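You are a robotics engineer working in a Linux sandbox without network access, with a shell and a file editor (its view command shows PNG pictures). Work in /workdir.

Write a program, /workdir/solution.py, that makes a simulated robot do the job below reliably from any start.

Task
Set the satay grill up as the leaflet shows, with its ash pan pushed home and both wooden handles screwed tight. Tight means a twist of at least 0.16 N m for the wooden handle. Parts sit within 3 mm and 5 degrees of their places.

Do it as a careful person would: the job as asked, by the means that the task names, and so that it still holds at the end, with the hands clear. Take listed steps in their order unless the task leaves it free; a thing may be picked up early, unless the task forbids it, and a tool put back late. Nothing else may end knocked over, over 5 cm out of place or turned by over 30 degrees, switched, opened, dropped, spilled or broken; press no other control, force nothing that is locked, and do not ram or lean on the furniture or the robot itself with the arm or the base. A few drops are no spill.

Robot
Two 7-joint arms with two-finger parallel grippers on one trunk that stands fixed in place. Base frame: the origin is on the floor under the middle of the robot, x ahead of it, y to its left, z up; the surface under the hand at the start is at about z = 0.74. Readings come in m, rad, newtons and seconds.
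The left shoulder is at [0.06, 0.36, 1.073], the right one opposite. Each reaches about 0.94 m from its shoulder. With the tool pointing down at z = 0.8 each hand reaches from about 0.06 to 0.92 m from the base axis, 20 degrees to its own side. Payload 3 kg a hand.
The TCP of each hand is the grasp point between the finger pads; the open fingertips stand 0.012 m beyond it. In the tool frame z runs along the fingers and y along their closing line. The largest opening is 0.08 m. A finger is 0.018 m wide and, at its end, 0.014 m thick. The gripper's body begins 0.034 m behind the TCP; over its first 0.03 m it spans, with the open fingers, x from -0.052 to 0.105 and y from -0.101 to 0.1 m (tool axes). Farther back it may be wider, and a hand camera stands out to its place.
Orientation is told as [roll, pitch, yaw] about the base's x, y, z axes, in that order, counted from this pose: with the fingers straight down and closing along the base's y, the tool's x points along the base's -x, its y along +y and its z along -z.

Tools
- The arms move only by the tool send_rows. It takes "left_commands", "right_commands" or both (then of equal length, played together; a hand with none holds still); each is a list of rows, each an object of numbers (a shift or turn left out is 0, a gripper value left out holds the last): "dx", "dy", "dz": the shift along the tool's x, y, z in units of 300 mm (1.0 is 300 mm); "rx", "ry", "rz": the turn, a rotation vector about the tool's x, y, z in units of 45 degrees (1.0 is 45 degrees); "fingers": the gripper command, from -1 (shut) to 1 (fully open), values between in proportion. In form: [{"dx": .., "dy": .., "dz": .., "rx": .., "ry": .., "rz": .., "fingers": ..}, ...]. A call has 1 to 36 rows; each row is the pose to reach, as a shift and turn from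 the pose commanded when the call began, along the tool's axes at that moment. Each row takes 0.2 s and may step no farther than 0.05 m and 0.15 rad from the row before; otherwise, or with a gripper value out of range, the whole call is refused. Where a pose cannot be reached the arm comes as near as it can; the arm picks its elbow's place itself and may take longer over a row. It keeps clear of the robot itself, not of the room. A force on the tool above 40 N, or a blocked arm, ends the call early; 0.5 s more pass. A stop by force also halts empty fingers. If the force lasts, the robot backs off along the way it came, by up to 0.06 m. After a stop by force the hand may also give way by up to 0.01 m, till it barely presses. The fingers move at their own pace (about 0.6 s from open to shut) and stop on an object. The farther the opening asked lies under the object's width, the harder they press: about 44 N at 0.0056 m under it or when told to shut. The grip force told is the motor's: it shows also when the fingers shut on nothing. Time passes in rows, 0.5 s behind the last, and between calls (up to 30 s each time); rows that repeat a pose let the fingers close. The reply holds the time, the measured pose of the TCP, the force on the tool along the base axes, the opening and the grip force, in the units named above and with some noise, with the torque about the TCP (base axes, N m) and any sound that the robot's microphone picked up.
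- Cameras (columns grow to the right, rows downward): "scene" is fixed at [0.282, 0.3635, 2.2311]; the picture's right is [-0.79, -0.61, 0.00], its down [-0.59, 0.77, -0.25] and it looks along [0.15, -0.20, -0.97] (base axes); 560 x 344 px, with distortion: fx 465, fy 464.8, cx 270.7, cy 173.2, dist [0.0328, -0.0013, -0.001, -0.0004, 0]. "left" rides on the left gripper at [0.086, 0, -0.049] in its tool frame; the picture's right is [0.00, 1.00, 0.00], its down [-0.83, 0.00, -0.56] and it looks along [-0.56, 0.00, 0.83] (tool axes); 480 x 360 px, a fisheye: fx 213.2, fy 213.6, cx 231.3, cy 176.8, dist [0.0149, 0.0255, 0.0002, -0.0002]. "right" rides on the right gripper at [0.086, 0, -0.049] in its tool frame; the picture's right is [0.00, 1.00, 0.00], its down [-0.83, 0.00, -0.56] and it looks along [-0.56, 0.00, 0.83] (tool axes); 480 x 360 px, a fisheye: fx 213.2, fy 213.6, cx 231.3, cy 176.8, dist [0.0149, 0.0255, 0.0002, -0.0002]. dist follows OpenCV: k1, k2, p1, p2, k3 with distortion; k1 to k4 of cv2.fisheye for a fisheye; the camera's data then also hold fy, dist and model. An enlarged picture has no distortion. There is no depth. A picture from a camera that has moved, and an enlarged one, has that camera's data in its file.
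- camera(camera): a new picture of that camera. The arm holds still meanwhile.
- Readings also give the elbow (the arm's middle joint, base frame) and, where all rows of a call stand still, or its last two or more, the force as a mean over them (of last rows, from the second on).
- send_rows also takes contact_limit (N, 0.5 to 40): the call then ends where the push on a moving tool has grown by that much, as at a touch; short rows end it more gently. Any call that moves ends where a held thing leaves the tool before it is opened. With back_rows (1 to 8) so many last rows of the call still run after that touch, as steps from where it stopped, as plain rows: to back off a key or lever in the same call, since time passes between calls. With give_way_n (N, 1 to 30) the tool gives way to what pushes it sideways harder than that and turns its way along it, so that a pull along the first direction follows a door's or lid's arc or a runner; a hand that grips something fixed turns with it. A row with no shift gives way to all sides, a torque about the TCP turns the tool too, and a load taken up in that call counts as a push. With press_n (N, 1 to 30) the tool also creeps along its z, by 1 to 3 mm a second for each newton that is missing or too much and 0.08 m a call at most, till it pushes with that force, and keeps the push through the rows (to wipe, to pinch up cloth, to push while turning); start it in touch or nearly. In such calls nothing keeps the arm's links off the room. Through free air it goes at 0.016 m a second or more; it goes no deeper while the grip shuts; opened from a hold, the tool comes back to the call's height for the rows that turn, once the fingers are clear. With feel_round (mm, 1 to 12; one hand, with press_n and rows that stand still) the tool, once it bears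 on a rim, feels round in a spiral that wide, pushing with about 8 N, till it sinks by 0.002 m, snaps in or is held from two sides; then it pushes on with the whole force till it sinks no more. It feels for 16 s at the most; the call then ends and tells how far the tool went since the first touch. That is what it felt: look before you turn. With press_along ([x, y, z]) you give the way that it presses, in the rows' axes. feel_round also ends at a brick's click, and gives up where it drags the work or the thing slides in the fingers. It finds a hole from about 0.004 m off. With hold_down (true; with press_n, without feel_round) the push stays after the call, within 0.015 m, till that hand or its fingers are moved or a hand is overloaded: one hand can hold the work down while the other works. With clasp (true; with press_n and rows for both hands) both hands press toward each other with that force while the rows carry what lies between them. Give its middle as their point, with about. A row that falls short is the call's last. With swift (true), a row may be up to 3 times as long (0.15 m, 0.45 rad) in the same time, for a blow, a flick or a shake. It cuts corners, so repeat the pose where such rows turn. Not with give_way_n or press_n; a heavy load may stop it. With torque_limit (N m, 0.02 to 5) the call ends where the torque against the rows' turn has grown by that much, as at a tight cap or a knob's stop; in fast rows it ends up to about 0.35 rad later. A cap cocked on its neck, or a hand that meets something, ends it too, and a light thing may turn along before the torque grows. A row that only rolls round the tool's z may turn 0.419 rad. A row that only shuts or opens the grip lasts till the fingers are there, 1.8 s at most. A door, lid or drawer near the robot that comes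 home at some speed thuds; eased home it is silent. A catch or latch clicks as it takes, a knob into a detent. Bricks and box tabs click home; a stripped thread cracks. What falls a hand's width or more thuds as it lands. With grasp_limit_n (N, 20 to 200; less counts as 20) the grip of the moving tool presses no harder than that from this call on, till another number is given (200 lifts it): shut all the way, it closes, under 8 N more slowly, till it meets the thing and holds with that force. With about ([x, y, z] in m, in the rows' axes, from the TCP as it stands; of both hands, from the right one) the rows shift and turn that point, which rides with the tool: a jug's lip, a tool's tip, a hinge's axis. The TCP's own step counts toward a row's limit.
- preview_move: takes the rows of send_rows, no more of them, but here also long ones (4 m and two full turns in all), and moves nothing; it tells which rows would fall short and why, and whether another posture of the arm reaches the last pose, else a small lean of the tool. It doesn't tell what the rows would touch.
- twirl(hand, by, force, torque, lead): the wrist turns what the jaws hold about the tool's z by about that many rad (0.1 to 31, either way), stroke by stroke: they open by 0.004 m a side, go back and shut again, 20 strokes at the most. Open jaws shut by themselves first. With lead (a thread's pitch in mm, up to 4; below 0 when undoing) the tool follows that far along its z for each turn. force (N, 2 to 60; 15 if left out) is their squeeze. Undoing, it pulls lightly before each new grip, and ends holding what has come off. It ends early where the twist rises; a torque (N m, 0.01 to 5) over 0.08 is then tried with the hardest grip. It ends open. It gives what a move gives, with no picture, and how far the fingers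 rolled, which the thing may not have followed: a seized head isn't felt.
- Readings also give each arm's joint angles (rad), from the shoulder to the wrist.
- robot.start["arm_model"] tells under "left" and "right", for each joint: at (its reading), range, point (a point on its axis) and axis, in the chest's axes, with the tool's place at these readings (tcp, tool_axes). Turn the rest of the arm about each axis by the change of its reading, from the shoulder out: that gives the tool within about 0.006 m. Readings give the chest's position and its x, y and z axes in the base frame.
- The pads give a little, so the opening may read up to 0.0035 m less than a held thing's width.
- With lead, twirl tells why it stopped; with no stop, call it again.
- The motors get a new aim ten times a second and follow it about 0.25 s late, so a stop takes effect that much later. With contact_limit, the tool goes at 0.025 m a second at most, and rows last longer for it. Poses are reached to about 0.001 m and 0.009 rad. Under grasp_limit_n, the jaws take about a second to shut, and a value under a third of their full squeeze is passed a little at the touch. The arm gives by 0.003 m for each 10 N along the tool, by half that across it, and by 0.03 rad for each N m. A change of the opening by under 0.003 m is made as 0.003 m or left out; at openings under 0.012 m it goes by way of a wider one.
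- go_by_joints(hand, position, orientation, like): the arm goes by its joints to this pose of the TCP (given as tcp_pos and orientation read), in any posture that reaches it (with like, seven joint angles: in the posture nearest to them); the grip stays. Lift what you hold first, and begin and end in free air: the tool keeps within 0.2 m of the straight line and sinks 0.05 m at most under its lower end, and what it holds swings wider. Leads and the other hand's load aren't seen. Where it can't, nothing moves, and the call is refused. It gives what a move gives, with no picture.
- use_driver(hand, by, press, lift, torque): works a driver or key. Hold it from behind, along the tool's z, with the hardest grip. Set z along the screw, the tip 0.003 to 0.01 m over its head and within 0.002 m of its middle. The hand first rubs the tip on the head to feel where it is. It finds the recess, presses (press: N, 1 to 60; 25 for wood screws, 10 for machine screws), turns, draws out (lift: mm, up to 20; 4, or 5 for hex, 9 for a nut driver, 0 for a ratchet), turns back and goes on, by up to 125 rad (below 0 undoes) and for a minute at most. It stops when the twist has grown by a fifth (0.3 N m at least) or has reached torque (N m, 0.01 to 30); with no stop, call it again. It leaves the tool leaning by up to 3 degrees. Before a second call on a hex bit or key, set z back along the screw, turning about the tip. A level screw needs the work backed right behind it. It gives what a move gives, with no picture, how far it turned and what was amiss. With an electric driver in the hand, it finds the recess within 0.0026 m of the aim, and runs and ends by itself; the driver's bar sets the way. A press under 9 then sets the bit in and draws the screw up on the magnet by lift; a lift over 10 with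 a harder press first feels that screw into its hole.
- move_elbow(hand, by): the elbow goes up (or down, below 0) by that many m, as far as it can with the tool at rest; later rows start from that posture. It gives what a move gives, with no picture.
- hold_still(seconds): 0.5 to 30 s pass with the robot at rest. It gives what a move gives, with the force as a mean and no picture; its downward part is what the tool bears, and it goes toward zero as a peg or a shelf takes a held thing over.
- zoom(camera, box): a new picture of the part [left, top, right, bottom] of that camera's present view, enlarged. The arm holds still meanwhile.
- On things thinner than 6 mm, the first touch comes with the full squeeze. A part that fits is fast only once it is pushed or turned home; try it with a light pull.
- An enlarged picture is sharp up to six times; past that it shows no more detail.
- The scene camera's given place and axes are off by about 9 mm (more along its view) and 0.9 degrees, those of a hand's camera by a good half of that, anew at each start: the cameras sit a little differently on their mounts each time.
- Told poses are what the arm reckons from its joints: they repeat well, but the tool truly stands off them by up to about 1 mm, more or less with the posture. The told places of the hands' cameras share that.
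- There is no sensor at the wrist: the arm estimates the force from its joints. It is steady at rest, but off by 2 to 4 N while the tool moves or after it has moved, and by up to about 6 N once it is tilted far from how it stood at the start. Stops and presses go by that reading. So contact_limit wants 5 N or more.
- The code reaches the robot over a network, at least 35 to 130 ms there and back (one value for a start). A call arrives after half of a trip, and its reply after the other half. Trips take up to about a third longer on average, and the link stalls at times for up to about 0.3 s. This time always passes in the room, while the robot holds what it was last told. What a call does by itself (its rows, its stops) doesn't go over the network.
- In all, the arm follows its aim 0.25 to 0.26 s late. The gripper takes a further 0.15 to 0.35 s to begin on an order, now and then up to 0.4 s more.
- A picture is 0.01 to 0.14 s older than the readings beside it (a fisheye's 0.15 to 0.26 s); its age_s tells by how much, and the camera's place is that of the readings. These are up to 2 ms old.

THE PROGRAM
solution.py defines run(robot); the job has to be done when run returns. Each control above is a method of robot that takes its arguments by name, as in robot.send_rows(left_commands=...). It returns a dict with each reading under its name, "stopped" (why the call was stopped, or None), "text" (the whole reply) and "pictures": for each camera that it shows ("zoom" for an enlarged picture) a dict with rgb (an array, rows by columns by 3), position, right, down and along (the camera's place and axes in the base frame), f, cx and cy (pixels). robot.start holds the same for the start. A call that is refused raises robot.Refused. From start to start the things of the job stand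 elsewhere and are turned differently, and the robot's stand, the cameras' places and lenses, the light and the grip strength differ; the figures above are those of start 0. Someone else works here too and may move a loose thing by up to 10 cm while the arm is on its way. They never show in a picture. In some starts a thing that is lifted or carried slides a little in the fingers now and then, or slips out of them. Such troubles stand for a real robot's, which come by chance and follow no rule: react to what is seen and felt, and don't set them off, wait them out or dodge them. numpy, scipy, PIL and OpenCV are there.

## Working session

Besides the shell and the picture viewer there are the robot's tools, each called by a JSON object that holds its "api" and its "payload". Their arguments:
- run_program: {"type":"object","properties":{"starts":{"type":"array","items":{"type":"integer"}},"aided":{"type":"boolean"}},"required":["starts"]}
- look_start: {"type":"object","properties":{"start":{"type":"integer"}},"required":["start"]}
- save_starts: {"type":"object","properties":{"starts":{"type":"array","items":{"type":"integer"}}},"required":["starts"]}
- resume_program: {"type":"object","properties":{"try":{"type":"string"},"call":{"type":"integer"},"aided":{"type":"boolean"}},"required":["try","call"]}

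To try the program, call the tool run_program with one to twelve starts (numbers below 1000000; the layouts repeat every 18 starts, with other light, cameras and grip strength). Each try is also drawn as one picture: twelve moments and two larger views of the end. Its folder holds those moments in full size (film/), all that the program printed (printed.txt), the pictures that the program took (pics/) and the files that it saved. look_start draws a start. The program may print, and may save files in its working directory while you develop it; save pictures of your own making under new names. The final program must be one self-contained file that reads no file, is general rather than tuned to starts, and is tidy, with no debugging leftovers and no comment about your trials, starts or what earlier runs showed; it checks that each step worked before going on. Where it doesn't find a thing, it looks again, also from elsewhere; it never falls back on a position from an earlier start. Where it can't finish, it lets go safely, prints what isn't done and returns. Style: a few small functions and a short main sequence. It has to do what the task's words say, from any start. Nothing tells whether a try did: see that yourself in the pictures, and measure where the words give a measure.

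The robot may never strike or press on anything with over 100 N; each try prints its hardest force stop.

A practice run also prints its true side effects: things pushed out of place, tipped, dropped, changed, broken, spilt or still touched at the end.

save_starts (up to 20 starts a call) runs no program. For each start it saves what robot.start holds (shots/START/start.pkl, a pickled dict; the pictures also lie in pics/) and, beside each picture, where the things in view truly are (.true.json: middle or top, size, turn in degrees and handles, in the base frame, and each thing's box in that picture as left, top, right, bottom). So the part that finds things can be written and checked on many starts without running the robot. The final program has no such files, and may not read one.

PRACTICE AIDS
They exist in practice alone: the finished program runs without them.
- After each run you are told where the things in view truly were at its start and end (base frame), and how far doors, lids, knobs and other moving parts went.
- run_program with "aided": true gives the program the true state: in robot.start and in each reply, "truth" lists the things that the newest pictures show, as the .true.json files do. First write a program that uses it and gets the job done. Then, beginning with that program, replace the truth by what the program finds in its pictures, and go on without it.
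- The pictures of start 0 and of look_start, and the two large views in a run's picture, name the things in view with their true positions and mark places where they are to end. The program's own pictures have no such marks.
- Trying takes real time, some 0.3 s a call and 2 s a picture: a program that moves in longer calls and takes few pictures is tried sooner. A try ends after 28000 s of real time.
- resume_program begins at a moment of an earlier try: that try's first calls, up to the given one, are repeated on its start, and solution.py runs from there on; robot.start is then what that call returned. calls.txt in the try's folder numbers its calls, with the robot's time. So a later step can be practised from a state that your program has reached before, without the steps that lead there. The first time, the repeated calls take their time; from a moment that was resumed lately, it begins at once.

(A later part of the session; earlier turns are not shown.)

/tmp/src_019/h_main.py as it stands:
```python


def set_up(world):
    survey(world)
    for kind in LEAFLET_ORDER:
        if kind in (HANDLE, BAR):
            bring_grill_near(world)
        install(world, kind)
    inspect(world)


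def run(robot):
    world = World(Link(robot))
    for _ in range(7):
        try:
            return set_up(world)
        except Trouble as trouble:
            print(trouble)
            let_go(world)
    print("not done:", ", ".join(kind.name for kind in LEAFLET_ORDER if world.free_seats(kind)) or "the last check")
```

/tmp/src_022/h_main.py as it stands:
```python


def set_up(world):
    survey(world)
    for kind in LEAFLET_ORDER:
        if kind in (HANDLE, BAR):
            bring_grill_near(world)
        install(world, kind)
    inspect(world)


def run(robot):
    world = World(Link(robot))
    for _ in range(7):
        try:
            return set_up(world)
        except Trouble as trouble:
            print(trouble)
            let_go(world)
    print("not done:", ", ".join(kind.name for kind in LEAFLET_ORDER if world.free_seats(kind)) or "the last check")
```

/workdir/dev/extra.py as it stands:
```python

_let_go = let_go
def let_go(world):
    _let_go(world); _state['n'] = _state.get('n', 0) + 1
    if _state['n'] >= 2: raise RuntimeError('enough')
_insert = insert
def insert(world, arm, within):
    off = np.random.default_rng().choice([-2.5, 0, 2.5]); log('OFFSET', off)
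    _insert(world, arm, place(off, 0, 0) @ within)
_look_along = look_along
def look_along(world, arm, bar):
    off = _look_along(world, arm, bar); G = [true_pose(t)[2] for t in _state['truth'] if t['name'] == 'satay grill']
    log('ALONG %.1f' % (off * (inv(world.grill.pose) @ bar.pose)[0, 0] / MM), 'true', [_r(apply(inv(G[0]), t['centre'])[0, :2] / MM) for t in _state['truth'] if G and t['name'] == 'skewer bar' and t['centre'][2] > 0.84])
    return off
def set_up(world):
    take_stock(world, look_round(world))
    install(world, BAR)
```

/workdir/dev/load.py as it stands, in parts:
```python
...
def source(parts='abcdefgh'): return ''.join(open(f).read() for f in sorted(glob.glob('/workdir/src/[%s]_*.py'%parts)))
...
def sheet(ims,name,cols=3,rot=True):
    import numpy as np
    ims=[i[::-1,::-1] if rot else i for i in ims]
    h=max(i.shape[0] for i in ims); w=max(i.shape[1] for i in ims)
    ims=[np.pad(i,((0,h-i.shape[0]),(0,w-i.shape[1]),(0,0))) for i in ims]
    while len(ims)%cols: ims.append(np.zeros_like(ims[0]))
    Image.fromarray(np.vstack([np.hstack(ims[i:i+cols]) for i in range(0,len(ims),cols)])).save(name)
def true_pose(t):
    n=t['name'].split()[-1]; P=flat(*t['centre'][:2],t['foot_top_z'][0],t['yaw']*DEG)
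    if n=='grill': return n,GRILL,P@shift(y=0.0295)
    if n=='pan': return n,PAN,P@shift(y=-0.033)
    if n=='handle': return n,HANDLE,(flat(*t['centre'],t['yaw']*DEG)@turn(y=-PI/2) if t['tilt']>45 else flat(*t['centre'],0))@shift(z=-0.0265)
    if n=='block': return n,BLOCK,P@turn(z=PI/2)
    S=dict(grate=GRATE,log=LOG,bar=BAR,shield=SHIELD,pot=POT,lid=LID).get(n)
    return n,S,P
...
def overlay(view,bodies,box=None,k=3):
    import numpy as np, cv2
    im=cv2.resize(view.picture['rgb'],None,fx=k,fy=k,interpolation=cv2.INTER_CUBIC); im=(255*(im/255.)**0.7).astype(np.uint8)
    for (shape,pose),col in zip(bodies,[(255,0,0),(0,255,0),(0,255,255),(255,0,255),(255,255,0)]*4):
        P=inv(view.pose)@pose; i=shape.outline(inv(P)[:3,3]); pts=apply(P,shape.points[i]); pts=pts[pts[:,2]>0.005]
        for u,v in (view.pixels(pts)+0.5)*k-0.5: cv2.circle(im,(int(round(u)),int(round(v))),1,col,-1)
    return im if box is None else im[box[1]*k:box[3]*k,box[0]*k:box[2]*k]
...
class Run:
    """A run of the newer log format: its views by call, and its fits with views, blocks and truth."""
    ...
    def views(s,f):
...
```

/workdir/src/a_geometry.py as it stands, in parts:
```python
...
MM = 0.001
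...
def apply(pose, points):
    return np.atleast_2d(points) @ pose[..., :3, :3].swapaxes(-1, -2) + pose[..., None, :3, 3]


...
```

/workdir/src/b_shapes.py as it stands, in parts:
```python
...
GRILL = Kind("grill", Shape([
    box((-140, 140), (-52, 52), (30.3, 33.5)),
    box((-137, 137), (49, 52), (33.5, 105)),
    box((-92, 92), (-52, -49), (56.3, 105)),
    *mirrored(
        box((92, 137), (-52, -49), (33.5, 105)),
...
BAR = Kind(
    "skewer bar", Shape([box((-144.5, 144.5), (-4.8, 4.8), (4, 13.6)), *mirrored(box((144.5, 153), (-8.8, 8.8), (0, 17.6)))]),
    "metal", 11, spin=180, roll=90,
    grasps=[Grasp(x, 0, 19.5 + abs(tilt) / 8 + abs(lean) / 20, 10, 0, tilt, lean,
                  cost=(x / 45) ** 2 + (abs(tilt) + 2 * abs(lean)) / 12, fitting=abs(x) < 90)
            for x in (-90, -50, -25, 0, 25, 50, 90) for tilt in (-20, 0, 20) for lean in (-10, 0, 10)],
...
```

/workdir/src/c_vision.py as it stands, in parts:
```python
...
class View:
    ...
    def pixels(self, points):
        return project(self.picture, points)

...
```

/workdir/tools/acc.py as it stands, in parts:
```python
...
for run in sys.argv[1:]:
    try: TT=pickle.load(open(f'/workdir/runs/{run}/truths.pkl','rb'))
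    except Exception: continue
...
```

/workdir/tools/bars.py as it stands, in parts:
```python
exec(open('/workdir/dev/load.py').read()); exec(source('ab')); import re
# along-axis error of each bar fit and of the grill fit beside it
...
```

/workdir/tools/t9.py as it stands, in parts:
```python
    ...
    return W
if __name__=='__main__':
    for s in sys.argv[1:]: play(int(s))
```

```bash
cd /workdir && cat > /tmp/w4.py <<'EOF'
exec(open('/workdir/dev/load.py').read()); exec(source('abcd'))
def cases(runs):
    for run in runs:
        R=Run(run); TT=pickle.load(open(R.d+'/truths.pkl','rb'))
        for i,f in enumerate(R.fits):
            if f['who']=='look_along' and f['kind'] is BAR:
                g=R.fits[i-1]; G=[true_pose(t)[2] for t in TT[f['call']] if t['name']=='satay grill'][0]
                c=min((np.array(t['centre']) for t in TT[f['call']] if t['name']=='skewer bar'),key=lambda c:norm(c-f['pose'][:3,3]))
                yield run,R,f,g,R.views(f)[0],(c-G[:3,3])@f['init'][:3,0]/MM
if __name__=='__main__':
    ims=[]
    for run,R,f,g,v,true in cases(sys.argv[1:]):
        est=(inv(f['init'])@f['pose'])[0,3]/MM
        if abs(est-true)>1.6 or len(ims)<1:
            ends=apply(inv(v.pose)@f['init'],np.array([[.147,0,.009],[-.147,0,.009]])); u=v.pixels(ends[norm(ends,axis=1).argmin()][None])[0].astype(int)
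            b=(u[0]-40,u[1]-40,u[0]+40,u[1]+30); im=np.hstack([overlay(v,[],b,4),overlay(v,[(BAR.shape,f['pose']),(GRILL.shape,g['pose'])],b,4)]).copy()
            cv2.putText(im,'%s est %.1f true %.1f'%(run[-3:],est,true),(5,20),0,0.6,(255,255,0),2); ims.append(im)
    sheet(ims[:8],'pics/w4.png',2,False); print(len(ims))
EOF
python /tmp/w4.py 031_start240 031_start243 031_start247 031_start251; grep -v 'fit wide' runs/031_start217/log.txt | cut -c1-190 | head -24
```

```text
[0 0s] START 07:52:41 vm 2 /workdir/runs/031_start217
[0 0s] LOOK_ROUND
[28 71s] TAKE_STOCK
[28 71s]   anywhere wind shield at [0.886, -0.029, 0.748] in grill [81.0, 184.0, 8.0] err [323.0, -523.3, -39.9] tilt 0/87.3 yaw -35.0/-90.9
[28 71s]   found grill grate pan log log pot lid handle handle bar bar block shield [[-0.9, 1.5, 1.5, -0.3, 0.2, 0.2], [3.3, 2.3, -8.1, 0.3, -0.1, 0.1]] cpu 109
[28 71s] INSTALL skewer bar
[28 71s] PICK skewer bar right grasp [31] from [0.636, -0.296, 0.74] to [0.674, 0.056, 0.841] seat dq [[0.2, -0.2], [-0.0, 0.0]]
[31 107s]    fit refit skewer bar q 0.73 chg [0.6, -4.0, 0.0, 0.0, 0.0, 0.2] err [58.6, 13.6, -0.2] tilt 0/0.0 yaw 10.0/10.5
[35 111s]    fit refit skewer bar q 0.63 chg [0.7, -4.0, 0.0, 0.0, 0.0, 0.0] err [64.3, 10.6, -0.2] tilt 0/0.0 yaw 10.0/10.5
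[39 116s]    fit refit_load skewer bar q 0.91 chg [-0.0, -0.3, -0.2, 0.0, -0.2, -0.2] err [64.0, 11.2, -0.6] tilt 0/0.4 yaw 10.0/10.8
[39 116s] FIT_IN
[40 121s] OFFSET 0.0
[42 121s]    fit side grill q 0.80 chg [0.4, 1.5, 1.6, 0.2, -0.0, -0.0] err [2.7, -0.5, 1.5] tilt 0/0.2 yaw -91.0/-91.2
[42 121s]    fit own grill q 0.85 chg [0.8, -2.4, 1.2, 0.2, 0.1, 0.4] err [0.5, -1.5, 1.1] tilt 0/0.2 yaw -91.0/-90.7
[42 121s]    fit refit_load skewer bar q 0.60 chg [-0.1, 0.7, -2.1, 0.0, -0.3, -0.1] err [1.7, 64.1, 1.0] tilt 0/0.6 yaw 89.0/89.0
[45 123s]    fit side grill q 0.80 chg [-0.9, 2.1, 1.8, 0.2, -0.1, -0.4] err [2.8, -0.4, 1.6] tilt 0/0.2 yaw -91.0/-91.2
[45 123s]    fit own grill q 0.84 chg [1.3, -2.8, 0.8, 0.2, 0.2, -0.1] err [0.3, -1.6, 0.8] tilt 0/0.2 yaw -91.0/-91.2
[45 123s]    fit refit_load skewer bar q 0.62 chg [0.0, 0.1, -0.2, 0.0, -0.1, 0.0] err [1.8, 64.5, 1.0] tilt 0/0.4 yaw 89.0/89.1
[48 127s] PUSH_HOME right
[51 129s]    fit side grill q 0.80 chg [-1.0, 2.4, 1.7, 0.2, -0.1, 0.1] err [2.8, -0.5, 1.6] tilt 0/0.2 yaw -91.0/-91.2
[51 129s]    fit own grill q 0.81 chg [1.2, -2.9, 0.3, 0.1, 0.1, 0.0] err [0.1, -1.7, 0.2] tilt 0/0.2 yaw -91.0/-91.2
[51 129s]    fit refit_load skewer bar q 0.66 chg [-0.1, -0.1, 0.8, 0.0, 0.5, -0.1] err [1.2, 64.0, -0.3] tilt 1/0.7 yaw 88.0/88.8
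[55 133s]    fit side grill q 0.80 chg [-1.4, 2.4, 1.8, 0.2, -0.1, 0.0] err [2.8, -0.3, 1.7] tilt 0/0.2 yaw -91.0/-91.2
[55 133s]    fit own grill q 0.86 chg [0.8, -2.5, 0.3, 0.1, 0.1, -0.0] err [0.5, -1.1, 0.2] tilt 0/0.2 yaw -91.0/-91.2Traceback (most recent call last):
  File "/tmp/w4.py", line 17, in <module>
    cv2.putText(im,'%s est %.1f true %.1f'%(run[-3:],est,true),(5,20),0,0.6,(255,255,0),2); ims.append(im)
    ~~~~~~~~~~~^^^^^^^^^^^^^^^^^^^^^^^^^^^^^^^^^^^^^^^^^^^^^^^^^^^^^^^^^^^^^^^^^^^^^^^^^^^
cv2.error: OpenCV(4.12.0) :-1: error: (-5:Bad argument) in function 'putText'
> Overload resolution failed:
>  - Layout of the output array img is incompatible with cv::Mat
>  - Expected Ptr<cv::UMat> for argument 'img'
```

View /workdir/pics/w4.png

```text
The path /workdir/pics/w4.png does not exist. Please provide a valid path.
```

```bash
cd /workdir; ls; ls src dev tools; wc -l src/*; cat mk.sh; ls /tmp/*.py /tmp/*.sh | head -80; free -m
```

```text
__pycache__
body.py
dev
lg.sh
lib0.py
lib1.py
mk.sh
pics
runs
shots
solution.py
src
start0
tools
truthlib.py
dev:
abort2.py
body_survey.py
cal.pkl
cal2.pkl
cal3.pkl
dims.py
dims2.py
dims3.py
dims4.py
droptest.py
extra.py
flat_test.py
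he.npy
he2.npy
lay.py
laydown.py
load.py
log.py
m1.py
m2.py
refine.py
show0.py
shuffle.py
t_col.py
t_ik.py
tri.py
world0.pkl
world1.pkl
world10.pkl
world11.pkl
world12.pkl
world13.pkl
world14.pkl
world15.pkl
world16.pkl
world17.pkl
world2.pkl
world3.pkl
world4.pkl
world5.pkl
world6.pkl
world7.pkl
world8.pkl
world9.pkl

src:
a_geometry.py
b_shapes.py
c_vision.py
d_finding.py
e_arms.py
f_planning.py
g_steps.py
h_main.py

tools:
acc.py
bars.py
par.sh
reh.sh
sub.py
t9.py
u7.py
v6.py
  174 src/a_geometry.py
  160 src/b_shapes.py
  152 src/c_vision.py
  321 src/d_finding.py
  203 src/e_arms.py
  437 src/f_planning.py
  394 src/g_steps.py
   21 src/h_main.py
 1862 total
#!/bin/bash
# mk.sh ["{start: (try, call[, 1])}"] : development build;  mk.sh final : clean build
cd /workdir
cat src/[a-h]_*.py > solution.py
if [ "$1" = final ]; then exit; fi
if [ -n "$1" ]; then echo "import os; RESUME = $1[int(os.getcwd().split('start')[-1])]" >> solution.py; else echo "RESUME = None" >> solution.py; fi
cat dev/log.py >> solution.py
[ -f dev/extra.py ] && cat dev/extra.py >> solution.py
python -m py_compile solution.py
/tmp/all8.sh
/tmp/b1.py
/tmp/bench0.py
/tmp/c1.py
/tmp/c2.py
/tmp/e1.py
/tmp/e2.py
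/tmp/e3.py
/tmp/e4.py
/tmp/e5.py
/tmp/e6.py
/tmp/f1.py
/tmp/f2.py
/tmp/f3.py
/tmp/f4.py
/tmp/f5.py
/tmp/f6.py
/tmp/f6b.py
/tmp/f7.py
/tmp/f8.py
/tmp/f9.py
/tmp/g1.py
/tmp/h.py
/tmp/j1.py
/tmp/j2.py
/tmp/k1.py
/tmp/k2.py
/tmp/k3.py
/tmp/k3lib.py
/tmp/k4.py
/tmp/k5.py
/tmp/k6.py
/tmp/l5.py
/tmp/n1.py
/tmp/o1.py
/tmp/o2.py
/tmp/p1.py
/tmp/p2.py
/tmp/par.sh
/tmp/r1.py
/tmp/r2.py
/tmp/r3.py
/tmp/r4.py
/tmp/r5.py
/tmp/reh.sh
/tmp/s1.py
/tmp/s2.py
/tmp/search.py
/tmp/sl.py
/tmp/sub.py
/tmp/t1.py
/tmp/t10.py
/tmp/t2.py
/tmp/t3.py
/tmp/t4.py
/tmp/t5.py
/tmp/t6.py
/tmp/t7.py
/tmp/t8.py
/tmp/t9.py
/tmp/ts1.py
/tmp/ts2.py
/tmp/ts3.py
/tmp/ts4.py
/tmp/ts5.py
/tmp/u1.py
/tmp/u10.py
/tmp/u2.py
/tmp/u3.py
/tmp/u4.py
/tmp/u5.py
/tmp/u6.py
/tmp/u7.py
/tmp/u8.py
/tmp/u9.py
/tmp/v.py
/tmp/v1.py
/tmp/v2.py
/tmp/v3.py
/tmp/v4.py
               total        used        free      shared  buff/cache   available
Mem:            3984         326        3540          13         341        3658
Swap:              0           0           0
```

```bash
cd /workdir; cat src/g_steps.py
```

```text
# ---------------------------------------------------------------- looking and travelling

LOOKOUTS = [(0.52, 0.12, 1.05, 0), (0.62, -0.08, 1.03, 55), (0.73, 0.06, 1.03, -180), (0.73, 0.42, 1.05, -90),
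            (0.5, 0.52, 1.08, 0)]
SEARCH_ORDER = [GRATE, PAN, LOG, POT, LID, HANDLE, BAR, SHIELD]
WORK_SPACE = box((-215, 215), (-115, 60), (20, 150)) * MM


def travel(world, arm, target):
    """Takes the hand and its load to a pose, if need be by way of its parking place."""
    relief, other = world.relief(arm.load), world.other_arm(arm).balls
    lowest = 0.06 if arm.load else 0.15
    for stops in ([target], [arm.parked, target]):
        ways = [find_way(arm, a, b, relief, arm.cloud, other, lowest) for a, b in zip([arm.pose, *stops], stops)]
        if all(ways):
            arm.follow(sum(ways, []))
            return arm.lift_elbow()
    arm.mishaps.append(target)
    raise Trouble(f"the {arm.name} hand has no clear way")


def park(world, *arms):
    for arm in arms:
        if gap(arm.pose, arm.parked)[0] > 0.01:
            travel(world, arm, arm.parked)
        arm.untwist()
        if arm.reading("opening") < 0.075:
            arm.grip(0.08)


def look_round(world):
    """Pictures of the whole table, each time from somewhat other places."""
    views, aside = [], shift(*next(world.variations))
    park(world, *world.arms)
    for arm in world.arms:
        for x, y, z, yaw in LOOKOUTS:
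            travel(world, arm, aside @ flat(x, arm.side * y, z, arm.side * yaw * DEG) @ DOWN)
            views.append(arm.look())
        park(world, arm)
        views.append(arm.look())
    return views


def find_grill(world, views):
    """Finds the grill; the first time, it also serves to calibrate the cameras."""
    guesses = [guess for guess, _ in Overview(views, world.heaps).guesses(GRILL, 3)]
    guesses += [reversed_end_for_end(GRILL, guesses[0])] + [on_table(grill.pose) for grill in world.all(GRILL)]
    if world.things:
        pose, share = max((fit_resting(GRILL, guess, views, []) for guess in guesses), key=lambda fit: fit[1])
    else:
        fits = [calibrate(views, guess) for guess in guesses]
        fits.append(calibrate(views, max(fits, key=lambda fit: fit[1])[0]))
        pose, share, errors = max(fits, key=lambda fit: fit[1])
        for arm in world.arms:
            arm.mount_error = errors[arm]
    if share < SEEN:
        raise Trouble("the grill was not found")
    world.things = world.things or [Thing(GRILL, pose)]
    world.put_grill(pose)


def missing(things):
    return [kind for kind in SEARCH_ORDER for _ in kind.seats[sum(thing.kind is kind for thing in things):]]


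def take_stock(world, views):
    """Finds everything anew. What does not rest on the table is sought round where it last was."""
    find_grill(world, views)
    overview = Overview(views, world.heaps)
    overview.strike(*world.whole_grill())
    for kind in missing(overview.known):
        overview.find_on_table(kind)
    overview.find_on_table(BLOCK, 0.2)
    if SHIELD in missing(overview.known):
        overview.find_shield_in_block()
    for kind in missing(overview.known):
        overview.find_anywhere(kind, world.hints(kind))
    if lost := missing(overview.known):
        raise Trouble(f"a {lost[0].name} was not found")
    world.things = overview.known
    check_fitted(world, views)
    world.heaps, world.top = overview.heaps(), overview.top


def check_fitted(world, views):
    """Looks whether the fitted things are still in their places. Those low in the grill may be hidden."""
    for thing in world.whole_grill()[1:]:
        (_, kept), (pose, share) = (fit_freely(thing.kind, thing.pose, views, world.blocks(thing), slack) for slack in (0.6, 2))
        gone = max(kept, share) < GLIMPSED and thing.kind in (BAR, SHIELD, POT, LID)
        if gone or (share > max(0.62, kept + 0.12) and not near(thing.kind, pose, thing.pose, 4, 5)):
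            thing.seat = None
            raise Trouble(f"the {thing.kind.name} has left its place")


def refit(world, thing, views, slack=2):
    """Corrects the pose of a loose thing that should still be about where it was."""
    pose, share = fit_resting(thing.kind, thing.pose, views, world.others(thing), slack)
    if share < GLIMPSED:
        raise Trouble(f"the {thing.kind.name} is no longer where it was")
    if thing is world.grill:
        world.put_grill(pose)
    else:
        thing.pose = pose


def fit_grill(world, view, slack):
    level = on_table(world.grill.pose)
    spread = (slack, slack, 1.2, 0.2, 0.2, slack / 4)
    return fit_pose(GRILL.shape, level, [view], level @ place(0, 0, 70), spread, world.blocks(world.grill))


def look_at_grill(world, arm):
    """Refits the grill. Gives the arm's own view of it and one from the other arm that agrees with that."""
    own, side = arm.look(), world.other_arm(arm).zoom(apply(world.grill.pose, WORK_SPACE))
    from_side, share = fit_grill(world, side, 3)
    if share < SEEN:
        raise Trouble("the grill is no longer where it was")
    world.put_grill(from_side)
    pose, share = fit_grill(world, own, 1.5)
    if share > GLIMPSED:
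        world.put_grill(pose)
        side.correction = pose @ inv(from_side)
    return [own, side]


def refit_load(world, arm, views):
    """Sees how the load lies between the fingers."""
    thing = arm.load
    as_before, slid = (fit_pose(thing.kind.shape, arm.pose @ arm.held, views, arm.pose, spread, world.blocks(thing))
                       for spread in ((1.2, 0.5, 1, 0.3, 1, 0.3), (6, 0.6, 4, 0.5, 5, 0.3)))
    pose, share = slid if slid[1] > as_before[1] + 0.05 else as_before
    sunk = (inv(arm.pose) @ pose @ inv(arm.held))[2, 3]
    if share > GLIMPSED:
        thing.pose, arm.held = pose, inv(arm.pose) @ pose
    if share <= GLIMPSED or sunk > 0.012:
        raise Trouble(f"the {thing.kind.name} does not lie well in the fingers")


def near(kind, pose, other, millimetres, degrees):
    distance, angle = gap(pose @ shift(*kind.shape.middle), other @ shift(*kind.shape.middle))
    return distance < millimetres * MM and angle < degrees * DEG


def check_seated(world, thing, views):
    """Looks whether a fitted thing is in its place. If it shows elsewhere, it is loose again."""
    pose, share = fit_freely(thing.kind, thing.pose, views, world.blocks(thing), 1.5)
    if share > SEEN and near(thing.kind, pose, thing.pose, 2.7, 4.5):
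        return
    other, more = fit_freely(thing.kind, thing.pose, views, world.blocks(thing), 6)
    pose, share = (other, more) if more > share + 0.05 else (pose, share)
    if share < GLIMPSED:
        thing.seat = None
        raise Trouble(f"the {thing.kind.name} is not in its place")
    if not near(thing.kind, pose, thing.pose, 2.7, 4.5):
        thing.pose, thing.seat = pose, None


# ---------------------------------------------------------------- picking up and putting down

def pick(world, move):
    thing, arm, grasp = move.thing, move.arm, move.grasp
    thing.pose = move.start
    park(world, world.other_arm(arm))
    arm.grip(grasp.opening * MM)
    travel(world, arm, before(thing.pose @ grasp.taking, 0.06))
    refit(world, thing, [arm.look()])
    arm.settle(before(thing.pose @ grasp.taking, 0.03))
    refit(world, thing, [arm.look()])
    if not arm.feel(thing.pose @ grasp.taking, 2):
        raise Trouble(f"the hand met something on its way to the {thing.kind.name}")
    if not arm.close_on(grasp):
        raise Trouble(f"the fingers missed the {thing.kind.name}")
    arm.load, arm.held, arm.taken_at = thing, inv(grasp.pose), thing.pose
    arm.follow(straight(arm.pose, shift(z=0.03) @ arm.pose, 0.007))
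    refit_load(world, arm, [arm.look()])


def release(arm, opening):
    if arm.load:
        arm.load.pose, arm.load = arm.pose @ arm.held, None
    arm.grip(opening * MM)


def withdraw(arm):
    arm.follow(straight(arm.pose, HOVER @ arm.pose, 0.012))


def put_aside(world, move):
    arm, thing = move.arm, move.thing
    travel(world, arm, shift(z=0.03) @ move.end @ inv(arm.held))
    refit_load(world, arm, [arm.look()])
    arm.settle(shift(z=0.015) @ move.end @ inv(arm.held))
    if not arm.feel(shift(z=-1 * MM) @ move.end @ inv(arm.held), 5):
        raise Trouble(f"the {thing.kind.name} could not be put down")
    release(arm, move.grasp.opening)
    thing.pose = move.end
    withdraw(arm)


def slide(world, stroke):
    """Draws the flat shield along the table under the open fingertips."""
    thing, arm, tools = stroke.thing, stroke.arm, stroke.tools
    park(world, world.other_arm(arm))
    arm.grip(0.08)
    travel(world, arm, HOVER @ tools[0])
    refit(world, thing, [arm.look()])
    if not arm.feel(shift(z=-2 * MM) @ tools[0], 5):
        raise Trouble(f"the hand met something on its way to the {thing.kind.name}")
    arm.follow(tools, press_n=9)
    thing.pose = stroke.end
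    withdraw(arm)
    refit(world, thing, [arm.look()], 10)


def line_up(world, arm, within):
    """Brings the load to a pose in the grill's frame, by sight."""
    for _ in range(4):
        refit_load(world, arm, look_at_grill(world, arm))
        close = near(arm.load.kind, arm.load.pose, world.grill.pose @ within, 2.5, 1.5)
        arm.settle(world.grill.pose @ within @ inv(arm.held))
        if close:
            return
    raise Trouble(f"the {arm.load.kind.name} could not be lined up")


def push_home(world, arm, within):
    """Pushes the load lightly into its place and looks whether it is there."""
    kind, outward = arm.load.kind, unit(np.array(arm.load.kind.entry))
    felt_home = arm.feel(world.grill.pose @ place(*-2.5 * outward) @ within @ inv(arm.held), 3.5)
    refit_load(world, arm, look_at_grill(world, arm))
    short = (apply(inv(world.grill.pose), arm.load.middle) - apply(within, kind.shape.middle))[0] @ outward
    return short < (2 + felt_home * (kind is LOG)) * MM and near(kind, arm.load.pose, world.grill.pose @ within, 4, 4)


def feel_onto_stud(world, arm, within):
    seat = world.grill.pose @ within
    if not arm.feel(shift(z=4 * MM) @ seat @ inv(arm.held), 3):
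        arm.link.call("send_rows", **{f"{arm.name}_commands": [{}] * 4}, press_n=10, feel_round=4)
    return (arm.pose @ arm.held)[2, 3] - seat[2, 3] < 7 * MM


def insert(world, arm, within):
    """Takes the load into its place. Where that fails, it backs out and aims a little differently."""
    kind = arm.load.kind
    for along, across in ((0, 0), (0, 0.7), (1.5, 0), (-1.5, 0), (0, -1), (0, 0)):
        aim = place(*np.array([along, 0, 0]) + across * np.cross(unit(np.array(kind.entry)), (1, 0, 0))) @ within
        line_up(world, arm, place(*kind.entry) @ aim)
        outside = arm.pose
        with suppress(Trouble):
            if (feel_onto_stud if kind is HANDLE else push_home)(world, arm, aim):
                return
        arm.follow(straight(arm.pose, outside, 0.004))
    raise Trouble(f"the {kind.name} did not go into its place")


def screw_tight(arm, handle):
    arm.settle(flat(*handle.pose[:3, 3], yaw_of(handle.pose)) @ HANDLE.grasps[0].pose)
    for _ in range(3):
        if "rose to the torque" in arm.link.call("twirl", hand=arm.name, by=25, lead=1.25, torque=0.3)["text"]:
            return
    raise Trouble("the handle did not get tight")


def look_along(world, arm, bar):
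    """How far a bar lies off along its length, as seen from straight above one of its ends."""
    cameras = bar.pose @ BAR.spins[:, None] @ [place(-180, 0, 150) @ DOWN @ turn(y=tilt * DEG) for tilt in (-20, 0, 20)]
    tools = cameras.reshape(-1, 4, 4) @ shift(*-arm.mount[:3, 3])
    costs = world.strain(arm, tools, world.relief()) + [gap(arm.pose, tool)[1] / 4 for tool in tools]
    travel(world, arm, tools[costs.argmin()])
    view = arm.look()
    world.put_grill(fit_grill(world, view, 1.5)[0])
    pose, share = fit_pose(BAR.shape, bar.pose, [view], bar.pose, (3, 0.6, 0.3, 0, 0, 0.1), world.blocks(bar))
    return (inv(bar.pose) @ pose)[0, 3] * (share > SEEN)


def centre_bar(world, move, holding):
    """A bar has play along its length. The hand takes hold of it again and slides it to the middle."""
    arm, bar = move.arm, move.thing
    for _ in range(3):
        if abs(off := look_along(world, arm, bar)) < 1.3 * MM:
            return
        travel(world, arm, HOVER @ holding)
        if arm.feel(holding, 2) and arm.close_on(move.grasp):
            arm.settle(shift(*-off * bar.pose[:3, 0]) @ arm.pose)
        release(arm, move.grasp.opening)
        withdraw(arm)


def fit_in(world, move):
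    arm, thing = move.arm, move.thing
    within = inv(world.grill.pose) @ move.end
    travel(world, arm, world.entry(move) @ inv(arm.held))
    insert(world, arm, within)
    release(arm, move.grasp.opening)
    if thing.kind is HANDLE:
        screw_tight(arm, thing)
    thing.pose, thing.seat, holding = world.grill.pose @ within, move.seat, arm.pose
    withdraw(arm)
    check_seated(world, thing, look_at_grill(world, arm))
    if thing.kind is BAR and thing.seat is not None:
        centre_bar(world, move, holding)


def move_both(world, changes, **options):
    return world.link.drive({arm: [change @ arm.pose for change in changes] for arm in world.arms}, **options)


def carry_grill(world, carry):
    """Both hands take the grill and set it down elsewhere."""
    grill, hands = world.grill, list(zip(world.arms, carry.grips))
    world.put_grill(on_table(grill.pose))
    park(world, *world.arms)
    for arm, grip in hands:
        arm.grip(grip.opening * MM)
        travel(world, arm, HOVER @ grill.pose @ grip.pose)
    refit(world, grill, [arm.look() for arm in world.arms])
    for arm, grip in hands:
        arm.settle(shift(z=0.035) @ grill.pose @ grip.pose)
        if not arm.feel(grill.pose @ grip.pose, 2):
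            raise Trouble("the hand met something on its way to the grill")
    if not all([arm.close_on(grip) for arm, grip in hands]):
        raise Trouble("the fingers missed the grill")
    end = on_table(carry.path[-1])
    poses = [*straight(grill.pose, carry.path[0], 0.004), *carry.path, *straight(carry.path[-1], end, 0.004)]
    if stopped := move_both(world, [pose @ inv(grill.pose) for pose in poses]):
        held = max((arm.pose @ inv(grip.pose) for arm, grip in hands), key=lambda pose: pose[2, 3])
        move_both(world, straight(shift(), shift(z=TABLE - held[2, 3]), 0.004), contact_limit=25)
        world.put_grill(on_table(held))
        raise Trouble(f"the grill could not be carried ({stopped})")
    world.put_grill(end)
    for arm, grip in hands:
        arm.grip(grip.opening * MM)
    move_both(world, straight(shift(), HOVER, 0.012))
    refit(world, grill, [arm.look() for arm in world.arms])


def let_go(world):
    """Sets down what a hand still holds, if it can where it came from, and takes the hands up."""
    for arm in world.arms:
        if gap(arm.pose, arm.parked)[0] > 0.01:
            arm.mishaps.append(arm.pose)
        if arm.load and arm.reading("opening") > 1 * MM:
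            with suppress(Trouble):
                travel(world, arm, shift(z=0.03) @ arm.taken_at @ inv(arm.held))
                refit_load(world, arm, [arm.look()])
                arm.settle(shift(z=0.022) @ arm.taken_at @ inv(arm.held))
            arm.feel(shift(z=TABLE - 2 * MM - apply(arm.pose, arm.cloud)[:, 2].min()) @ arm.pose, 5)
        elif arm.load:
            world.fallen.append(Thing(arm.load.kind, arm.pose @ arm.held))
        release(arm, np.clip(arm.reading("opening") / MM + 8, 14, 80))
    for arm in world.arms:
        with suppress(Trouble):
            arm.follow(straight(arm.pose, raised(arm.pose, TABLE + 0.19), 0.012))


def perform(world, move):
    if isinstance(move, Stroke):
        return slide(world, move)
    pick(world, move)
    (put_aside if move.seat is None else fit_in)(world, move)


def bring_grill_near(world, kinds):
    """Carries the grill to where the hands can fit these things, after clearing away what it would hem in."""
    clearing, carries = plan_grill(world, kinds)
    for move in clearing:
        perform(world, move)
    for carry in carries:
        carry_grill(world, carry)


def install(world, kind):
    """Brings all things of a kind to their seats."""
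    for _ in range(10):
        if not world.free_seats(kind):
            return
        if not (move := world.plan_move(kind)):
            break
        perform(world, move)
    raise Trouble(f"no way was found to fit the {kind.name}")


def inspect(world):
    """With the hands clear, looks from both sides whether all that shows is still in its place."""
    park(world, *world.arms)
    views = [arm.zoom(apply(world.grill.pose, WORK_SPACE)) for arm in world.arms]
    for view in views:
        pose, share = fit_grill(world, view, 3)
        if share < SEEN:
            raise Trouble("the grill is no longer where it was")
        view.correction = world.grill.pose @ inv(pose)
    check_fitted(world, views)
```

```bash
cd /workdir; cat src/c_vision.py src/h_main.py; cat /tmp/w4.py
```

```text
# ---------------------------------------------------------------- pictures

GAMMA = 2.2
FAR = 9


class View:
    """A picture from an arm's camera, and the hand that may hide things in it."""

    def __init__(self, picture, arm):
        self.picture, self.arm, self.told = picture, arm, camera_pose(picture)
        self.hand, self.correction = (arm.hand, arm.pose), np.eye(4)
        self.image = cv2.GaussianBlur((picture["rgb"].astype(np.float32) + 25) ** GAMMA, (0, 0), 0.7)
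        self.grain = np.median(steps_in(np.log(self.image))) + 0.01

    @property
    def pose(self):
        return self.correction @ self.told @ self.arm.mount_error

    def pixels(self, points):
        return project(self.picture, points)

    def trace(self, shape, pose, shown):
        """The pixels of some of a shape's edge points (pose: camera frame), and the edges' directions there."""
        pixels, ahead = (self.pixels(apply(pose, points.astype(pose.dtype)[shown]))
                         for points in (shape.points, shape.points + 0.5 * MM * shape.tangents))
        return pixels, unit(ahead - pixels)

    def inside(self, pixels):
        height, width = self.image.shape[:2]
        framed = ((pixels > 3) & (pixels < (width - 4, height - 4))).all(-1)
        return framed & (norm(pixels - (self.picture["cx"], self.picture["cy"]), axis=-1) < 1.12 * self.picture["f"])

    def sample(self, image, pixels):
        pixels = pixels.astype(np.float32)
        return cv2.remap(image, pixels, None, cv2.INTER_LINEAR, borderMode=cv2.BORDER_REPLICATE)

    def hidden(self, points, blocks):
        """Whether each point (camera frame) lies behind one of the given shapes."""
        result = np.zeros(len(points), bool)
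        for shape, pose in blocks:
            into = inv(pose) @ self.pose
            result |= shape.hides(apply(into, points), into[:3, 3], 1 * MM)
        return result

    def depths(self, shape, pose, reach):
        """How far off the shape is at each pixel, grown by about that much."""
        points, image = apply(inv(self.pose) @ pose, shape.cloud), np.full(self.image.shape[:2], FAR, np.float32)
        points = points[np.argsort(-norm(points, axis=1))]
        points = points[points[:, 2] > 0.025]
        for (u, v), depth in zip(self.pixels(points).round().astype(int), norm(points, axis=1)):
            cv2.circle(image, (u, v), round(reach * self.picture["f"] / depth), depth, -1)
        return image


def camera_pose(picture):
    pose = shift(*picture["position"])
    axes = np.c_[picture["right"], picture["down"], picture["along"]]
    pose[:3, :3] = Rotation.from_matrix(axes).as_matrix()
    return pose


def project(picture, points):
    """The pixels of points that are given in the camera's frame, in a fisheye or an enlarged picture."""
    angle = np.arctan2(norm(points[..., :2], axis=-1, keepdims=True), points[..., 2:])
    if "dist" in picture:
        radius = angle * (1 + sum(k * angle ** (2 * i + 2) for i, k in enumerate(picture["dist"])))
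    else:
        radius = np.tan(angle.clip(max=1.5))
    return unit(points[..., :2]) * radius * (picture["f"], picture.get("fy", picture["f"])) + (picture["cx"], picture["cy"])


def steps_in(colours):
    return norm(colours[:, 2:] - colours[:, :-2], axis=2)


def edges_across(view, pixels, along, reach):
    """The edges on a line across each pixel: their ratings from 0 to 1 and their exact offsets."""
    line = pixels[:, None] + np.arange(-reach - 1, reach + 2)[:, None] * along[:, None, ::-1] * (1, -1)
    colours = sum(view.sample(view.image, line + k * along[:, None]) for k in (-2, 0, 2))
    step, contrast = steps_in(colours), steps_in(np.log(colours)) / view.grain
    left, right = np.roll(step, 1, 1), np.roll(step, -1, 1)
    peak = (step > left) & (step >= right)
    peak[:, [0, -1]] = False
    offsets = np.where(peak, (right - left) / (2 * (2 * step - left - right) + 1e-6), 0)
    return peak * contrast ** 2 / (contrast ** 2 + 14), offsets + np.arange(-reach, reach + 1)


def measure(shape, view, placing, blocks, x, reach):
    """For each edge point that shows: the edges across it, and how many pixels it moves
    across per unit of each unknown."""
    pose = placing(x, view)
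    shown = shape.outline(inv(pose)[:3, 3])
    shown = shown[view.inside(view.pixels(apply(pose, shape.points[shown])))]
    shown = shown[~view.hidden(apply(pose, shape.points[shown]), blocks)]
    if not len(shown):
        return np.zeros((0, 2 * reach + 1)), np.zeros((0, 2 * reach + 1)), np.zeros((0, len(x)))
    points, (pixels, along) = shape.points[shown], view.trace(shape, pose, shown)
    moves = [view.pixels(apply(placing(x + step, view), points)) - pixels for step in np.eye(len(x)) * 0.01]
    return *edges_across(view, pixels, along, reach), (moves * along[:, ::-1] * (1, -1)).sum(-1).T / 0.01


def search_edges(peaks, slopes):
    """A shrinking random search for the change of the unknowns that meets the most edges."""
    random, size, reach = np.random.default_rng(0), slopes.shape[1], peaks.shape[1] // 2
    mean, spread = np.zeros(size), np.eye(size)
    rows = np.arange(len(peaks))
    for _ in range(10):
        width = np.sqrt(((slopes @ spread) * slopes).sum(1).mean())
        smooth = gaussian_filter1d(peaks, max(0.7, width / 6), axis=1, mode="constant")
        tries = np.vstack([mean, random.multivariate_normal(mean, spread, 500)])
        columns = np.clip((tries @ slopes.T).round().astype(int) + reach, 0, 2 * reach)
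        best = tries[np.argsort(-smooth[rows, columns].mean(1))[:25]]
        mean, spread = best[:8].mean(0), 0.7 * np.cov(best.T) + 0.2 * spread
    return mean


def fit(sights, size):
    """Fits shapes to the edges in pictures. A sight is a shape, a view, placing(x, view) and what
    may hide the shape. The placing is the shape's pose in the camera's frame for unknowns x, each
    expected within about 1. Gives x and the share of the edges that were found."""
    x, share = np.zeros(size), 0.0
    for reach, width in [(60, None), (6, 2.0), (5, 1.2), (4, 0.8), (4, 0.8)]:
        peaks, offsets, slopes = map(np.vstack, zip(*(measure(*sight, x, reach) for sight in sights)))
        if len(peaks) < 12:
            return x, 0.0
        if width is None:
            few = slice(None, None, 1 + len(peaks) // 1200)
            x = search_edges(peaks[few], slopes[few])
            continue
        change = np.zeros(size)
        for _ in range(6):
            weights = peaks * np.exp(-0.5 * ((offsets - (slopes @ change)[:, None]) / width) ** 2)
            normal = slopes.T @ (slopes * weights.sum(1)[:, None]) + 4 * np.eye(size)
            change = np.linalg.solve(normal, slopes.T @ (weights * offsets).sum(1) - 4 * x)
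        x, share = x + change, (weights.max(1) > 0.25).mean()
    return x, share


def fit_pose(shape, pose, views, axes, spread, blocks=()):
    """Fits a pose that may be off by about the spread: mm along and degrees about the axes."""
    free = np.diag(spread * MM_AND_DEG)[np.array(spread) > 0]

    def moved(x):
        return axes @ nudge(x @ free) @ inv(axes) @ pose

    def placing(x, view):
        return inv(view.pose) @ moved(x)

    x, share = fit([(shape, view, placing, [view.hand, *blocks]) for view in views], len(free))
    return moved(x), share


def set_up(world):
    take_stock(world, look_round(world))
    for kinds in (LEAFLET_ORDER[:4], LEAFLET_ORDER[4:]):
        if any(map(world.free_seats, kinds)) and not world.strays():
            bring_grill_near(world, kinds)
        for kind in kinds:
            install(world, kind)
    inspect(world)


def run(robot):
    world = World(Link(robot))
    for _ in range(14):
        try:
            return set_up(world)
        except Trouble as trouble:
            print(trouble)
            let_go(world)
    print("not done:", ", ".join(kind.name for kind in LEAFLET_ORDER if world.free_seats(kind)) or "the last check")
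exec(open('/workdir/dev/load.py').read()); exec(source('abcd'))
def cases(runs):
    for run in runs:
        R=Run(run); TT=pickle.load(open(R.d+'/truths.pkl','rb'))
        for i,f in enumerate(R.fits):
            if f['who']=='look_along' and f['kind'] is BAR:
                g=R.fits[i-1]; G=[true_pose(t)[2] for t in TT[f['call']] if t['name']=='satay grill'][0]
                c=min((np.array(t['centre']) for t in TT[f['call']] if t['name']=='skewer bar'),key=lambda c:norm(c-f['pose'][:3,3]))
                yield run,R,f,g,R.views(f)[0],(c-G[:3,3])@f['init'][:3,0]/MM
if __name__=='__main__':
    ims=[]
    for run,R,f,g,v,true in cases(sys.argv[1:]):
        est=(inv(f['init'])@f['pose'])[0,3]/MM
        if abs(est-true)>1.6 or len(ims)<1:
            ends=apply(inv(v.pose)@f['init'],np.array([[.147,0,.009],[-.147,0,.009]])); u=v.pixels(ends[norm(ends,axis=1).argmin()][None])[0].astype(int)
            b=(u[0]-40,u[1]-40,u[0]+40,u[1]+30); im=np.hstack([overlay(v,[],b,4),overlay(v,[(BAR.shape,f['pose']),(GRILL.shape,g['pose'])],b,4)]).copy()
            cv2.putText(im,'%s est %.1f true %.1f'%(run[-3:],est,true),(5,20),0,0.6,(255,255,0),2); ims.append(im)
    sheet(ims[:8],'pics/w4.png',2,False); print(len(ims))
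```

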